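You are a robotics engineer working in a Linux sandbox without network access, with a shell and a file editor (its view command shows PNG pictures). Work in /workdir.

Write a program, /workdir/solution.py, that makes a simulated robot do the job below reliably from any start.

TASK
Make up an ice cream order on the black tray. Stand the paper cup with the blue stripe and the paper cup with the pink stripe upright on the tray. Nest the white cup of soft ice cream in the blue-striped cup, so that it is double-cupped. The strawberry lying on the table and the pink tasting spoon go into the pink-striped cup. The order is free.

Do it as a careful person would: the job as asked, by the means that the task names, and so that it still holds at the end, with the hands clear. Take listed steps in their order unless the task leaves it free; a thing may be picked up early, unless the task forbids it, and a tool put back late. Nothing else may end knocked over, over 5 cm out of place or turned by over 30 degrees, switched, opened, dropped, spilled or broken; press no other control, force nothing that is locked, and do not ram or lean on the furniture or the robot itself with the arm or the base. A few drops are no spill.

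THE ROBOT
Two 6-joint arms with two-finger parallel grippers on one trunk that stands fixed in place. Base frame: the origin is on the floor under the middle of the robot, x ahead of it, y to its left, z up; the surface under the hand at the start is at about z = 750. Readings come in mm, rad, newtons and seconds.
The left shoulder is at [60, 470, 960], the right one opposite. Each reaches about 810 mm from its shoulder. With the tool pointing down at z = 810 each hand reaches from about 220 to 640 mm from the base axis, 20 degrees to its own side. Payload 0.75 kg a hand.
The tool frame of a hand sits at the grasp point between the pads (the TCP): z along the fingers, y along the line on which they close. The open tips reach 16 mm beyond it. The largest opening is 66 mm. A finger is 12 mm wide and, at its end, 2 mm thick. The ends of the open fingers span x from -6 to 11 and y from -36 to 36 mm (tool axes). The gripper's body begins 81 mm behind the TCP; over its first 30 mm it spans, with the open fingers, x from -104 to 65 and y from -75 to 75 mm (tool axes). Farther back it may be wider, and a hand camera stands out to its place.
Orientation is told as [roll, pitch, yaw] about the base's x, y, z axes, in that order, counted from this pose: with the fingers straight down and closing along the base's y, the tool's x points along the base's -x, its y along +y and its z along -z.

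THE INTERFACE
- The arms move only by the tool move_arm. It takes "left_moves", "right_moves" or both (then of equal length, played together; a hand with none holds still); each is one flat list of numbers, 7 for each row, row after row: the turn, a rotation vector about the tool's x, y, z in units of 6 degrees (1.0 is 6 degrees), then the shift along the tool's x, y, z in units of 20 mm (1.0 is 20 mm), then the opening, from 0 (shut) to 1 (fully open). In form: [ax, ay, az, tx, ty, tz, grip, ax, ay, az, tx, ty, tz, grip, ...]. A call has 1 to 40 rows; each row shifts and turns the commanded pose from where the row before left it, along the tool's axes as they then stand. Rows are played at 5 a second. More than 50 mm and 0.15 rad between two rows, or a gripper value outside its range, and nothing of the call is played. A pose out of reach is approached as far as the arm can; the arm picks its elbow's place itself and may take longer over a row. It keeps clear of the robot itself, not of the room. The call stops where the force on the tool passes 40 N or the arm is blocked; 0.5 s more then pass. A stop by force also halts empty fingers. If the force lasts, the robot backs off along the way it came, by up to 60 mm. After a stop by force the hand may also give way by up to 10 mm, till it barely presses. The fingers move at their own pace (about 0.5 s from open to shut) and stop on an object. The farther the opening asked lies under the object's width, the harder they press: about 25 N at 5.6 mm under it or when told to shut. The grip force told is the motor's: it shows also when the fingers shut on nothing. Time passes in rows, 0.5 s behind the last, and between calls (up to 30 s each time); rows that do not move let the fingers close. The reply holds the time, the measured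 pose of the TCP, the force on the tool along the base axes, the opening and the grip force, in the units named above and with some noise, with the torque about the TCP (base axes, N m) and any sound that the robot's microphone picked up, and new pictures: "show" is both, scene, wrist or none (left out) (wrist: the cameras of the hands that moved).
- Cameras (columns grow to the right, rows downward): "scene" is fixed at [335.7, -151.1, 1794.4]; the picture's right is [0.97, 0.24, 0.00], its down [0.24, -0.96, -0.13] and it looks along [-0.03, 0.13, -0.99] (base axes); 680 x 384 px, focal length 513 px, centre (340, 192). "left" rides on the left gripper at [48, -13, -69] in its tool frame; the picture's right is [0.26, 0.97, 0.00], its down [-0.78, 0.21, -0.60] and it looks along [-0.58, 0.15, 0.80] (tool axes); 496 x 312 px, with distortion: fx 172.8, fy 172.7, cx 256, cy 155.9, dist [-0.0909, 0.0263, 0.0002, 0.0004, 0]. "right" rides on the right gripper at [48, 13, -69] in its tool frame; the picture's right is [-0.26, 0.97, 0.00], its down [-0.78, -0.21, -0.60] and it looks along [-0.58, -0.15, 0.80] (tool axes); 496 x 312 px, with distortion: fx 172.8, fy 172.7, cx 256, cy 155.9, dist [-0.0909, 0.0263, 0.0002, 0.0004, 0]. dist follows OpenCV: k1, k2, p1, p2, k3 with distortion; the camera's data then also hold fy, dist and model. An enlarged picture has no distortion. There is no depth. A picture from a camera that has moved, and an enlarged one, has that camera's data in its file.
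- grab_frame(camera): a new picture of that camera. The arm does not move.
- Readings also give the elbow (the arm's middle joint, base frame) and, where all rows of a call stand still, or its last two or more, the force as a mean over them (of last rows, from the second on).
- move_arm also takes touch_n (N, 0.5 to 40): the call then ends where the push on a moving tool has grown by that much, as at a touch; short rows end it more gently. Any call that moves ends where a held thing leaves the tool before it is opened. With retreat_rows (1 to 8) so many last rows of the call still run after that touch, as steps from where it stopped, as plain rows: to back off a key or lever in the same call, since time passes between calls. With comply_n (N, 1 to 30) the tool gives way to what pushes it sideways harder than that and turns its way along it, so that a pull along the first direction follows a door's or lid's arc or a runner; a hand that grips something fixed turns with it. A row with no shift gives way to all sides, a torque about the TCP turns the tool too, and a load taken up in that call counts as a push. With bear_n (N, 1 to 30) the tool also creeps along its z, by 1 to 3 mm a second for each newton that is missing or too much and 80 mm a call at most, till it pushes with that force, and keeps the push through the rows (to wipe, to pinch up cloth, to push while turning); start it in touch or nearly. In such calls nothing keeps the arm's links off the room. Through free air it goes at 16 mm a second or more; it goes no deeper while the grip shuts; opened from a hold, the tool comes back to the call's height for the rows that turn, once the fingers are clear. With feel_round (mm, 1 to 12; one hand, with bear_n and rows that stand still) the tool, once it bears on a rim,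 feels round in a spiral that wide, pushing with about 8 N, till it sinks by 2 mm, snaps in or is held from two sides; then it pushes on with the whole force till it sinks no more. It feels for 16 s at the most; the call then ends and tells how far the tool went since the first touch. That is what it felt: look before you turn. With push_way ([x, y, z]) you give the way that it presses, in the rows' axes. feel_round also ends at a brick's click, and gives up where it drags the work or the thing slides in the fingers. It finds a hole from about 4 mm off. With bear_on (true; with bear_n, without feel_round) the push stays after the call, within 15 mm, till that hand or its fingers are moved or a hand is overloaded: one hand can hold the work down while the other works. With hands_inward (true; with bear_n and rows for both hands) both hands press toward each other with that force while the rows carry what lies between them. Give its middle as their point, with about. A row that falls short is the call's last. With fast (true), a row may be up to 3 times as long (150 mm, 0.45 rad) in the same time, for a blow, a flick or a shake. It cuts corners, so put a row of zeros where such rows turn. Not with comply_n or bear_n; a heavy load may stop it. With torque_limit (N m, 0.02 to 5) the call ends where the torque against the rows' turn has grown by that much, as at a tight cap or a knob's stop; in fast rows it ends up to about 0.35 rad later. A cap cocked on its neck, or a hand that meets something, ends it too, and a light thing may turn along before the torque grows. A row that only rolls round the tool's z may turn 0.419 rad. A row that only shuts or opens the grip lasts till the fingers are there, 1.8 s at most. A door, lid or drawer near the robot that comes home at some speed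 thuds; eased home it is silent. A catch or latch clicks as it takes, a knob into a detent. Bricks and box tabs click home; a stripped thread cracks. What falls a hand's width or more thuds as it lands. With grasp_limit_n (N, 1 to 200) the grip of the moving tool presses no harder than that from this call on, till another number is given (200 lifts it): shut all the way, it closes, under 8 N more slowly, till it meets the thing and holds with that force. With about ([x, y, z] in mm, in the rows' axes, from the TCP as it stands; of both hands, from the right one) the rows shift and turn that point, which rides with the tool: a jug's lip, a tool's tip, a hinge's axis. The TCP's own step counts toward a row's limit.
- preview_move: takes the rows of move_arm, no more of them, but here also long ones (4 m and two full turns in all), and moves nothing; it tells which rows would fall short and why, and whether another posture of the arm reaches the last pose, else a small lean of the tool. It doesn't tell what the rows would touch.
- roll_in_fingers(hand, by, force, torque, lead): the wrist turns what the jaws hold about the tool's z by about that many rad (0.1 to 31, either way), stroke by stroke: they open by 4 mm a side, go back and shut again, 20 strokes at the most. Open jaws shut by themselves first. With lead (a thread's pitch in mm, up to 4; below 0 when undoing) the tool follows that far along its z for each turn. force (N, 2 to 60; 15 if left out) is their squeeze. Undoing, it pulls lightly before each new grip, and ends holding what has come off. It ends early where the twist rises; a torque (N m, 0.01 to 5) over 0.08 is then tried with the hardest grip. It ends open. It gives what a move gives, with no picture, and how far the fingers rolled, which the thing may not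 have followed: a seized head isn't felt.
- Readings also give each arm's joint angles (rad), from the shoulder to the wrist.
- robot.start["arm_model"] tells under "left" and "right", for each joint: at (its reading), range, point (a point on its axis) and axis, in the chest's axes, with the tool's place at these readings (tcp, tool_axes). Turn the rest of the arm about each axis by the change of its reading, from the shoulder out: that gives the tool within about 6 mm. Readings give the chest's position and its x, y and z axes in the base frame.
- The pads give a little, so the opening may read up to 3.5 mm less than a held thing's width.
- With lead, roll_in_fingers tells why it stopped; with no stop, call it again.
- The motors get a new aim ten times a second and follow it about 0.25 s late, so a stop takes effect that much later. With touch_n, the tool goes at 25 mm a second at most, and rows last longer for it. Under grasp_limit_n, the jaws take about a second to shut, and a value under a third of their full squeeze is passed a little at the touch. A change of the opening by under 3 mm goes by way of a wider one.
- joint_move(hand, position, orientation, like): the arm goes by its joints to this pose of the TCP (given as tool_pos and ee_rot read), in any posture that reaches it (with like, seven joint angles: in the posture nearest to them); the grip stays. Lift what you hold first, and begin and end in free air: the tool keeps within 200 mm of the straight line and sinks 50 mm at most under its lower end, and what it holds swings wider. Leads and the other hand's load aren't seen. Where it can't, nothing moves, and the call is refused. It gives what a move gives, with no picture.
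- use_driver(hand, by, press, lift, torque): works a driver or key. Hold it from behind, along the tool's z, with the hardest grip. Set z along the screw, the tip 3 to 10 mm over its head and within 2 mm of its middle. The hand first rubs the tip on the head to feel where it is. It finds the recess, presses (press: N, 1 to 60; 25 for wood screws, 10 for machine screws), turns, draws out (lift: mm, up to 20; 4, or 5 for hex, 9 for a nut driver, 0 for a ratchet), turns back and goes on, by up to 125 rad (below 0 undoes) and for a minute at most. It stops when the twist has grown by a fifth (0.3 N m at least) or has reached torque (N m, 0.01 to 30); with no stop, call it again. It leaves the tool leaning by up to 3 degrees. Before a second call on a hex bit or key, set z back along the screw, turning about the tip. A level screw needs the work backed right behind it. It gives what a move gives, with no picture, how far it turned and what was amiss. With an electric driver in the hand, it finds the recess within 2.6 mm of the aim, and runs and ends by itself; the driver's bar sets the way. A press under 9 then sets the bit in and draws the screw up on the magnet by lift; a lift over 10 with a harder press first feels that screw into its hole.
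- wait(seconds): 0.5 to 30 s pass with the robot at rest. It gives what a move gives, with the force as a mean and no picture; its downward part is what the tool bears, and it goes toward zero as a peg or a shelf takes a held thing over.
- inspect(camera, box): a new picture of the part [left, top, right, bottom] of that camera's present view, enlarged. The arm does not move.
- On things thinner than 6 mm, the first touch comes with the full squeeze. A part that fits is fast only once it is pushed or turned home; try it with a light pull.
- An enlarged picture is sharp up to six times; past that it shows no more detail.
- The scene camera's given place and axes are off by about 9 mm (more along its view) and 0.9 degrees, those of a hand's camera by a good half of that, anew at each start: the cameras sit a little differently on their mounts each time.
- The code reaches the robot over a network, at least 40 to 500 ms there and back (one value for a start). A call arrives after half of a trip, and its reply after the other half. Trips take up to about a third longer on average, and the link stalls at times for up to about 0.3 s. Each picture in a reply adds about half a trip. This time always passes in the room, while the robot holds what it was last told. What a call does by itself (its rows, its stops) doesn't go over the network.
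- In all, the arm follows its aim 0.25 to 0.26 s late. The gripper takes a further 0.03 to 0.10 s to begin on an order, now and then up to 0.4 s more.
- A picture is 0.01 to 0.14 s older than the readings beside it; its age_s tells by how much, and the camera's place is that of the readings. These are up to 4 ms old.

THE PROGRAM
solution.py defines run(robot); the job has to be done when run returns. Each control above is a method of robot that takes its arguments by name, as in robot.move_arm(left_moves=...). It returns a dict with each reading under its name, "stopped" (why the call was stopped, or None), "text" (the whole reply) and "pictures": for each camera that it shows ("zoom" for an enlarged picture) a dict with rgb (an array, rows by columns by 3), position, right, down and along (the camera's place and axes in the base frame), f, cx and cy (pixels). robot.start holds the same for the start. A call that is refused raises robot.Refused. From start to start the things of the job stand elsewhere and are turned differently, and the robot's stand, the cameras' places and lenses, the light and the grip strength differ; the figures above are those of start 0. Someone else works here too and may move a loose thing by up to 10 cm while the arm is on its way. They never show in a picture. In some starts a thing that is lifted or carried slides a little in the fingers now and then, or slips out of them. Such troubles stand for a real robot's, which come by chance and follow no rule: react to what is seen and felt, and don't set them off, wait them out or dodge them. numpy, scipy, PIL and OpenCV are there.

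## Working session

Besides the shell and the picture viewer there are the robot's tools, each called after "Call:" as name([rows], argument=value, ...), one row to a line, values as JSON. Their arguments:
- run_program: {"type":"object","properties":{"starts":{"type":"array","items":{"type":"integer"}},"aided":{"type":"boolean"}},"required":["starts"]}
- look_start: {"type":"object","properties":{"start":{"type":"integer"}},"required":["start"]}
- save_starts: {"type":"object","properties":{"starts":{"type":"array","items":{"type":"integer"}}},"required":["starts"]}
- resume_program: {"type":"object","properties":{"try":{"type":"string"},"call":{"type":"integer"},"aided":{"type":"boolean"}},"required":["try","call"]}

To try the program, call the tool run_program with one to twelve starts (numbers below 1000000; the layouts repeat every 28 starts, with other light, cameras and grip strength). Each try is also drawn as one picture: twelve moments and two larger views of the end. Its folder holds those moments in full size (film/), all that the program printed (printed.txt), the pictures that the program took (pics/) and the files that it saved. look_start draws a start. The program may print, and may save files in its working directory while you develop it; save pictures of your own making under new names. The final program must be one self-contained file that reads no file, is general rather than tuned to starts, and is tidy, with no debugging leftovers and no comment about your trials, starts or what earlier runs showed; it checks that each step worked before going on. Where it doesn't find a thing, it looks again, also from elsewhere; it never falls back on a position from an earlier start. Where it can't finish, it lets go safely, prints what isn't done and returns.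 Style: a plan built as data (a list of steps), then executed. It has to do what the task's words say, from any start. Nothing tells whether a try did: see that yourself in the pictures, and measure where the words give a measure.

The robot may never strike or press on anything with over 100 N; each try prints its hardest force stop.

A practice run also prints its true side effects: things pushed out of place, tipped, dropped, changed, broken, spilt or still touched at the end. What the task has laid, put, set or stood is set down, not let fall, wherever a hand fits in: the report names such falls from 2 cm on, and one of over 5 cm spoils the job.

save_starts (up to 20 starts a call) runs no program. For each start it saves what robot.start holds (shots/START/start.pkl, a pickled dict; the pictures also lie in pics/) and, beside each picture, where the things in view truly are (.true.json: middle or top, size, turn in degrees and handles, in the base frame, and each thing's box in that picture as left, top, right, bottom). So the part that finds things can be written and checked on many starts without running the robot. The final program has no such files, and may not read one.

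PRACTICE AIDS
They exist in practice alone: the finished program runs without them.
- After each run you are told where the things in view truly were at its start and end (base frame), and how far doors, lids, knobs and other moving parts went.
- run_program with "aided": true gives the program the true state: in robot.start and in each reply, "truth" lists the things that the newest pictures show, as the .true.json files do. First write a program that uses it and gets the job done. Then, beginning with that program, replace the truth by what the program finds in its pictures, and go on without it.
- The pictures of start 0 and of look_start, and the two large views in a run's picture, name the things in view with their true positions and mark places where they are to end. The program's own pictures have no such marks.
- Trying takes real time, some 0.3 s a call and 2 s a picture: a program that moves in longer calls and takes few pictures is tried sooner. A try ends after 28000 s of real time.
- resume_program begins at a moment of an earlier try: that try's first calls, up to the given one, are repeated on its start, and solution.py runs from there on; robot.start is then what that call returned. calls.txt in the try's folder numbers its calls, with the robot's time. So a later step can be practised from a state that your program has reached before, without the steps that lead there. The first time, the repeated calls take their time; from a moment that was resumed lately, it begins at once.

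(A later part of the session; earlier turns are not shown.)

View /workdir/runs/068_start900346/film.png

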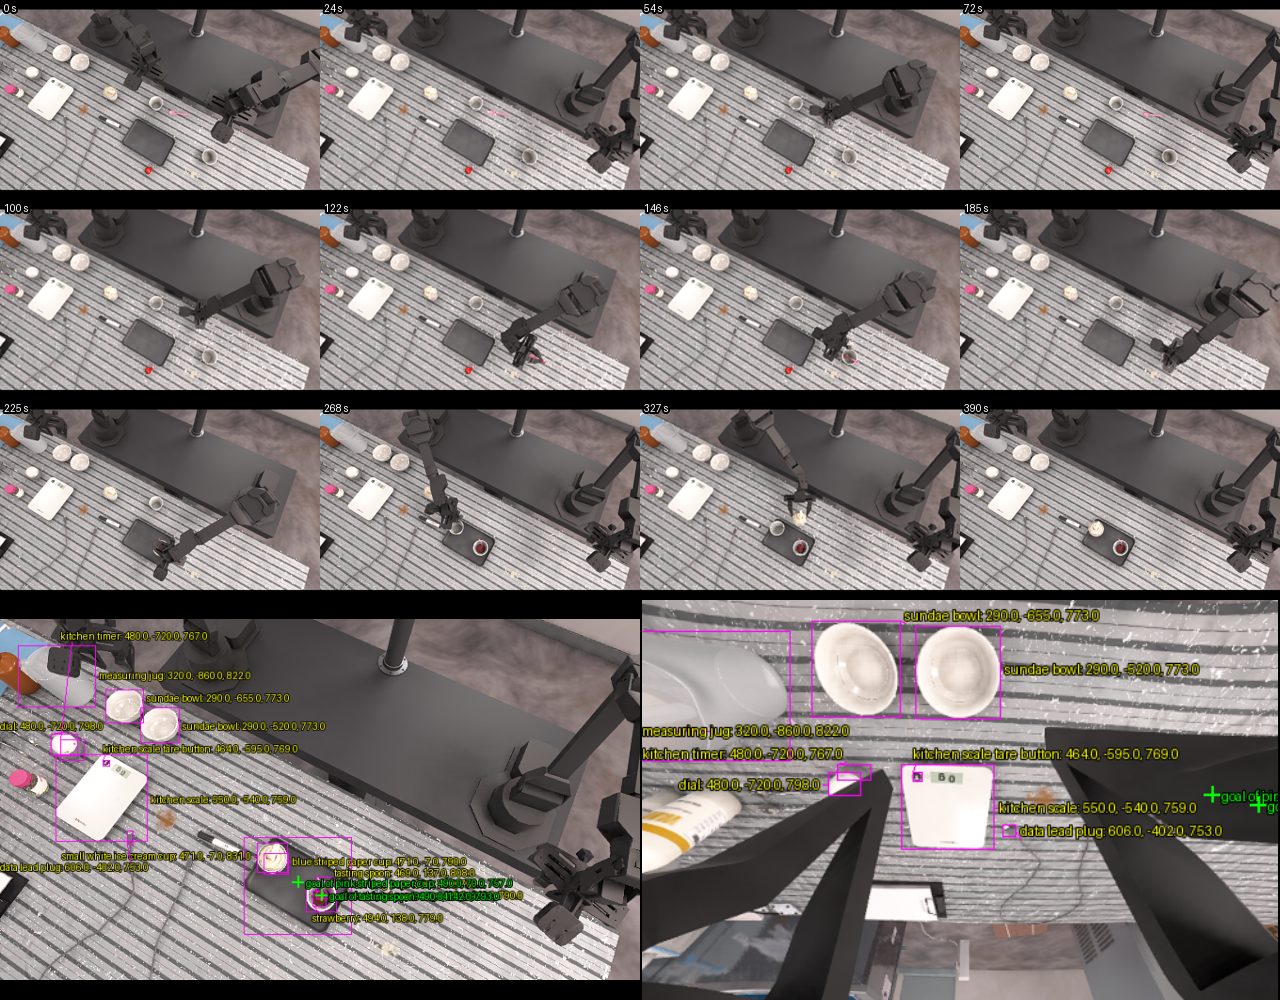

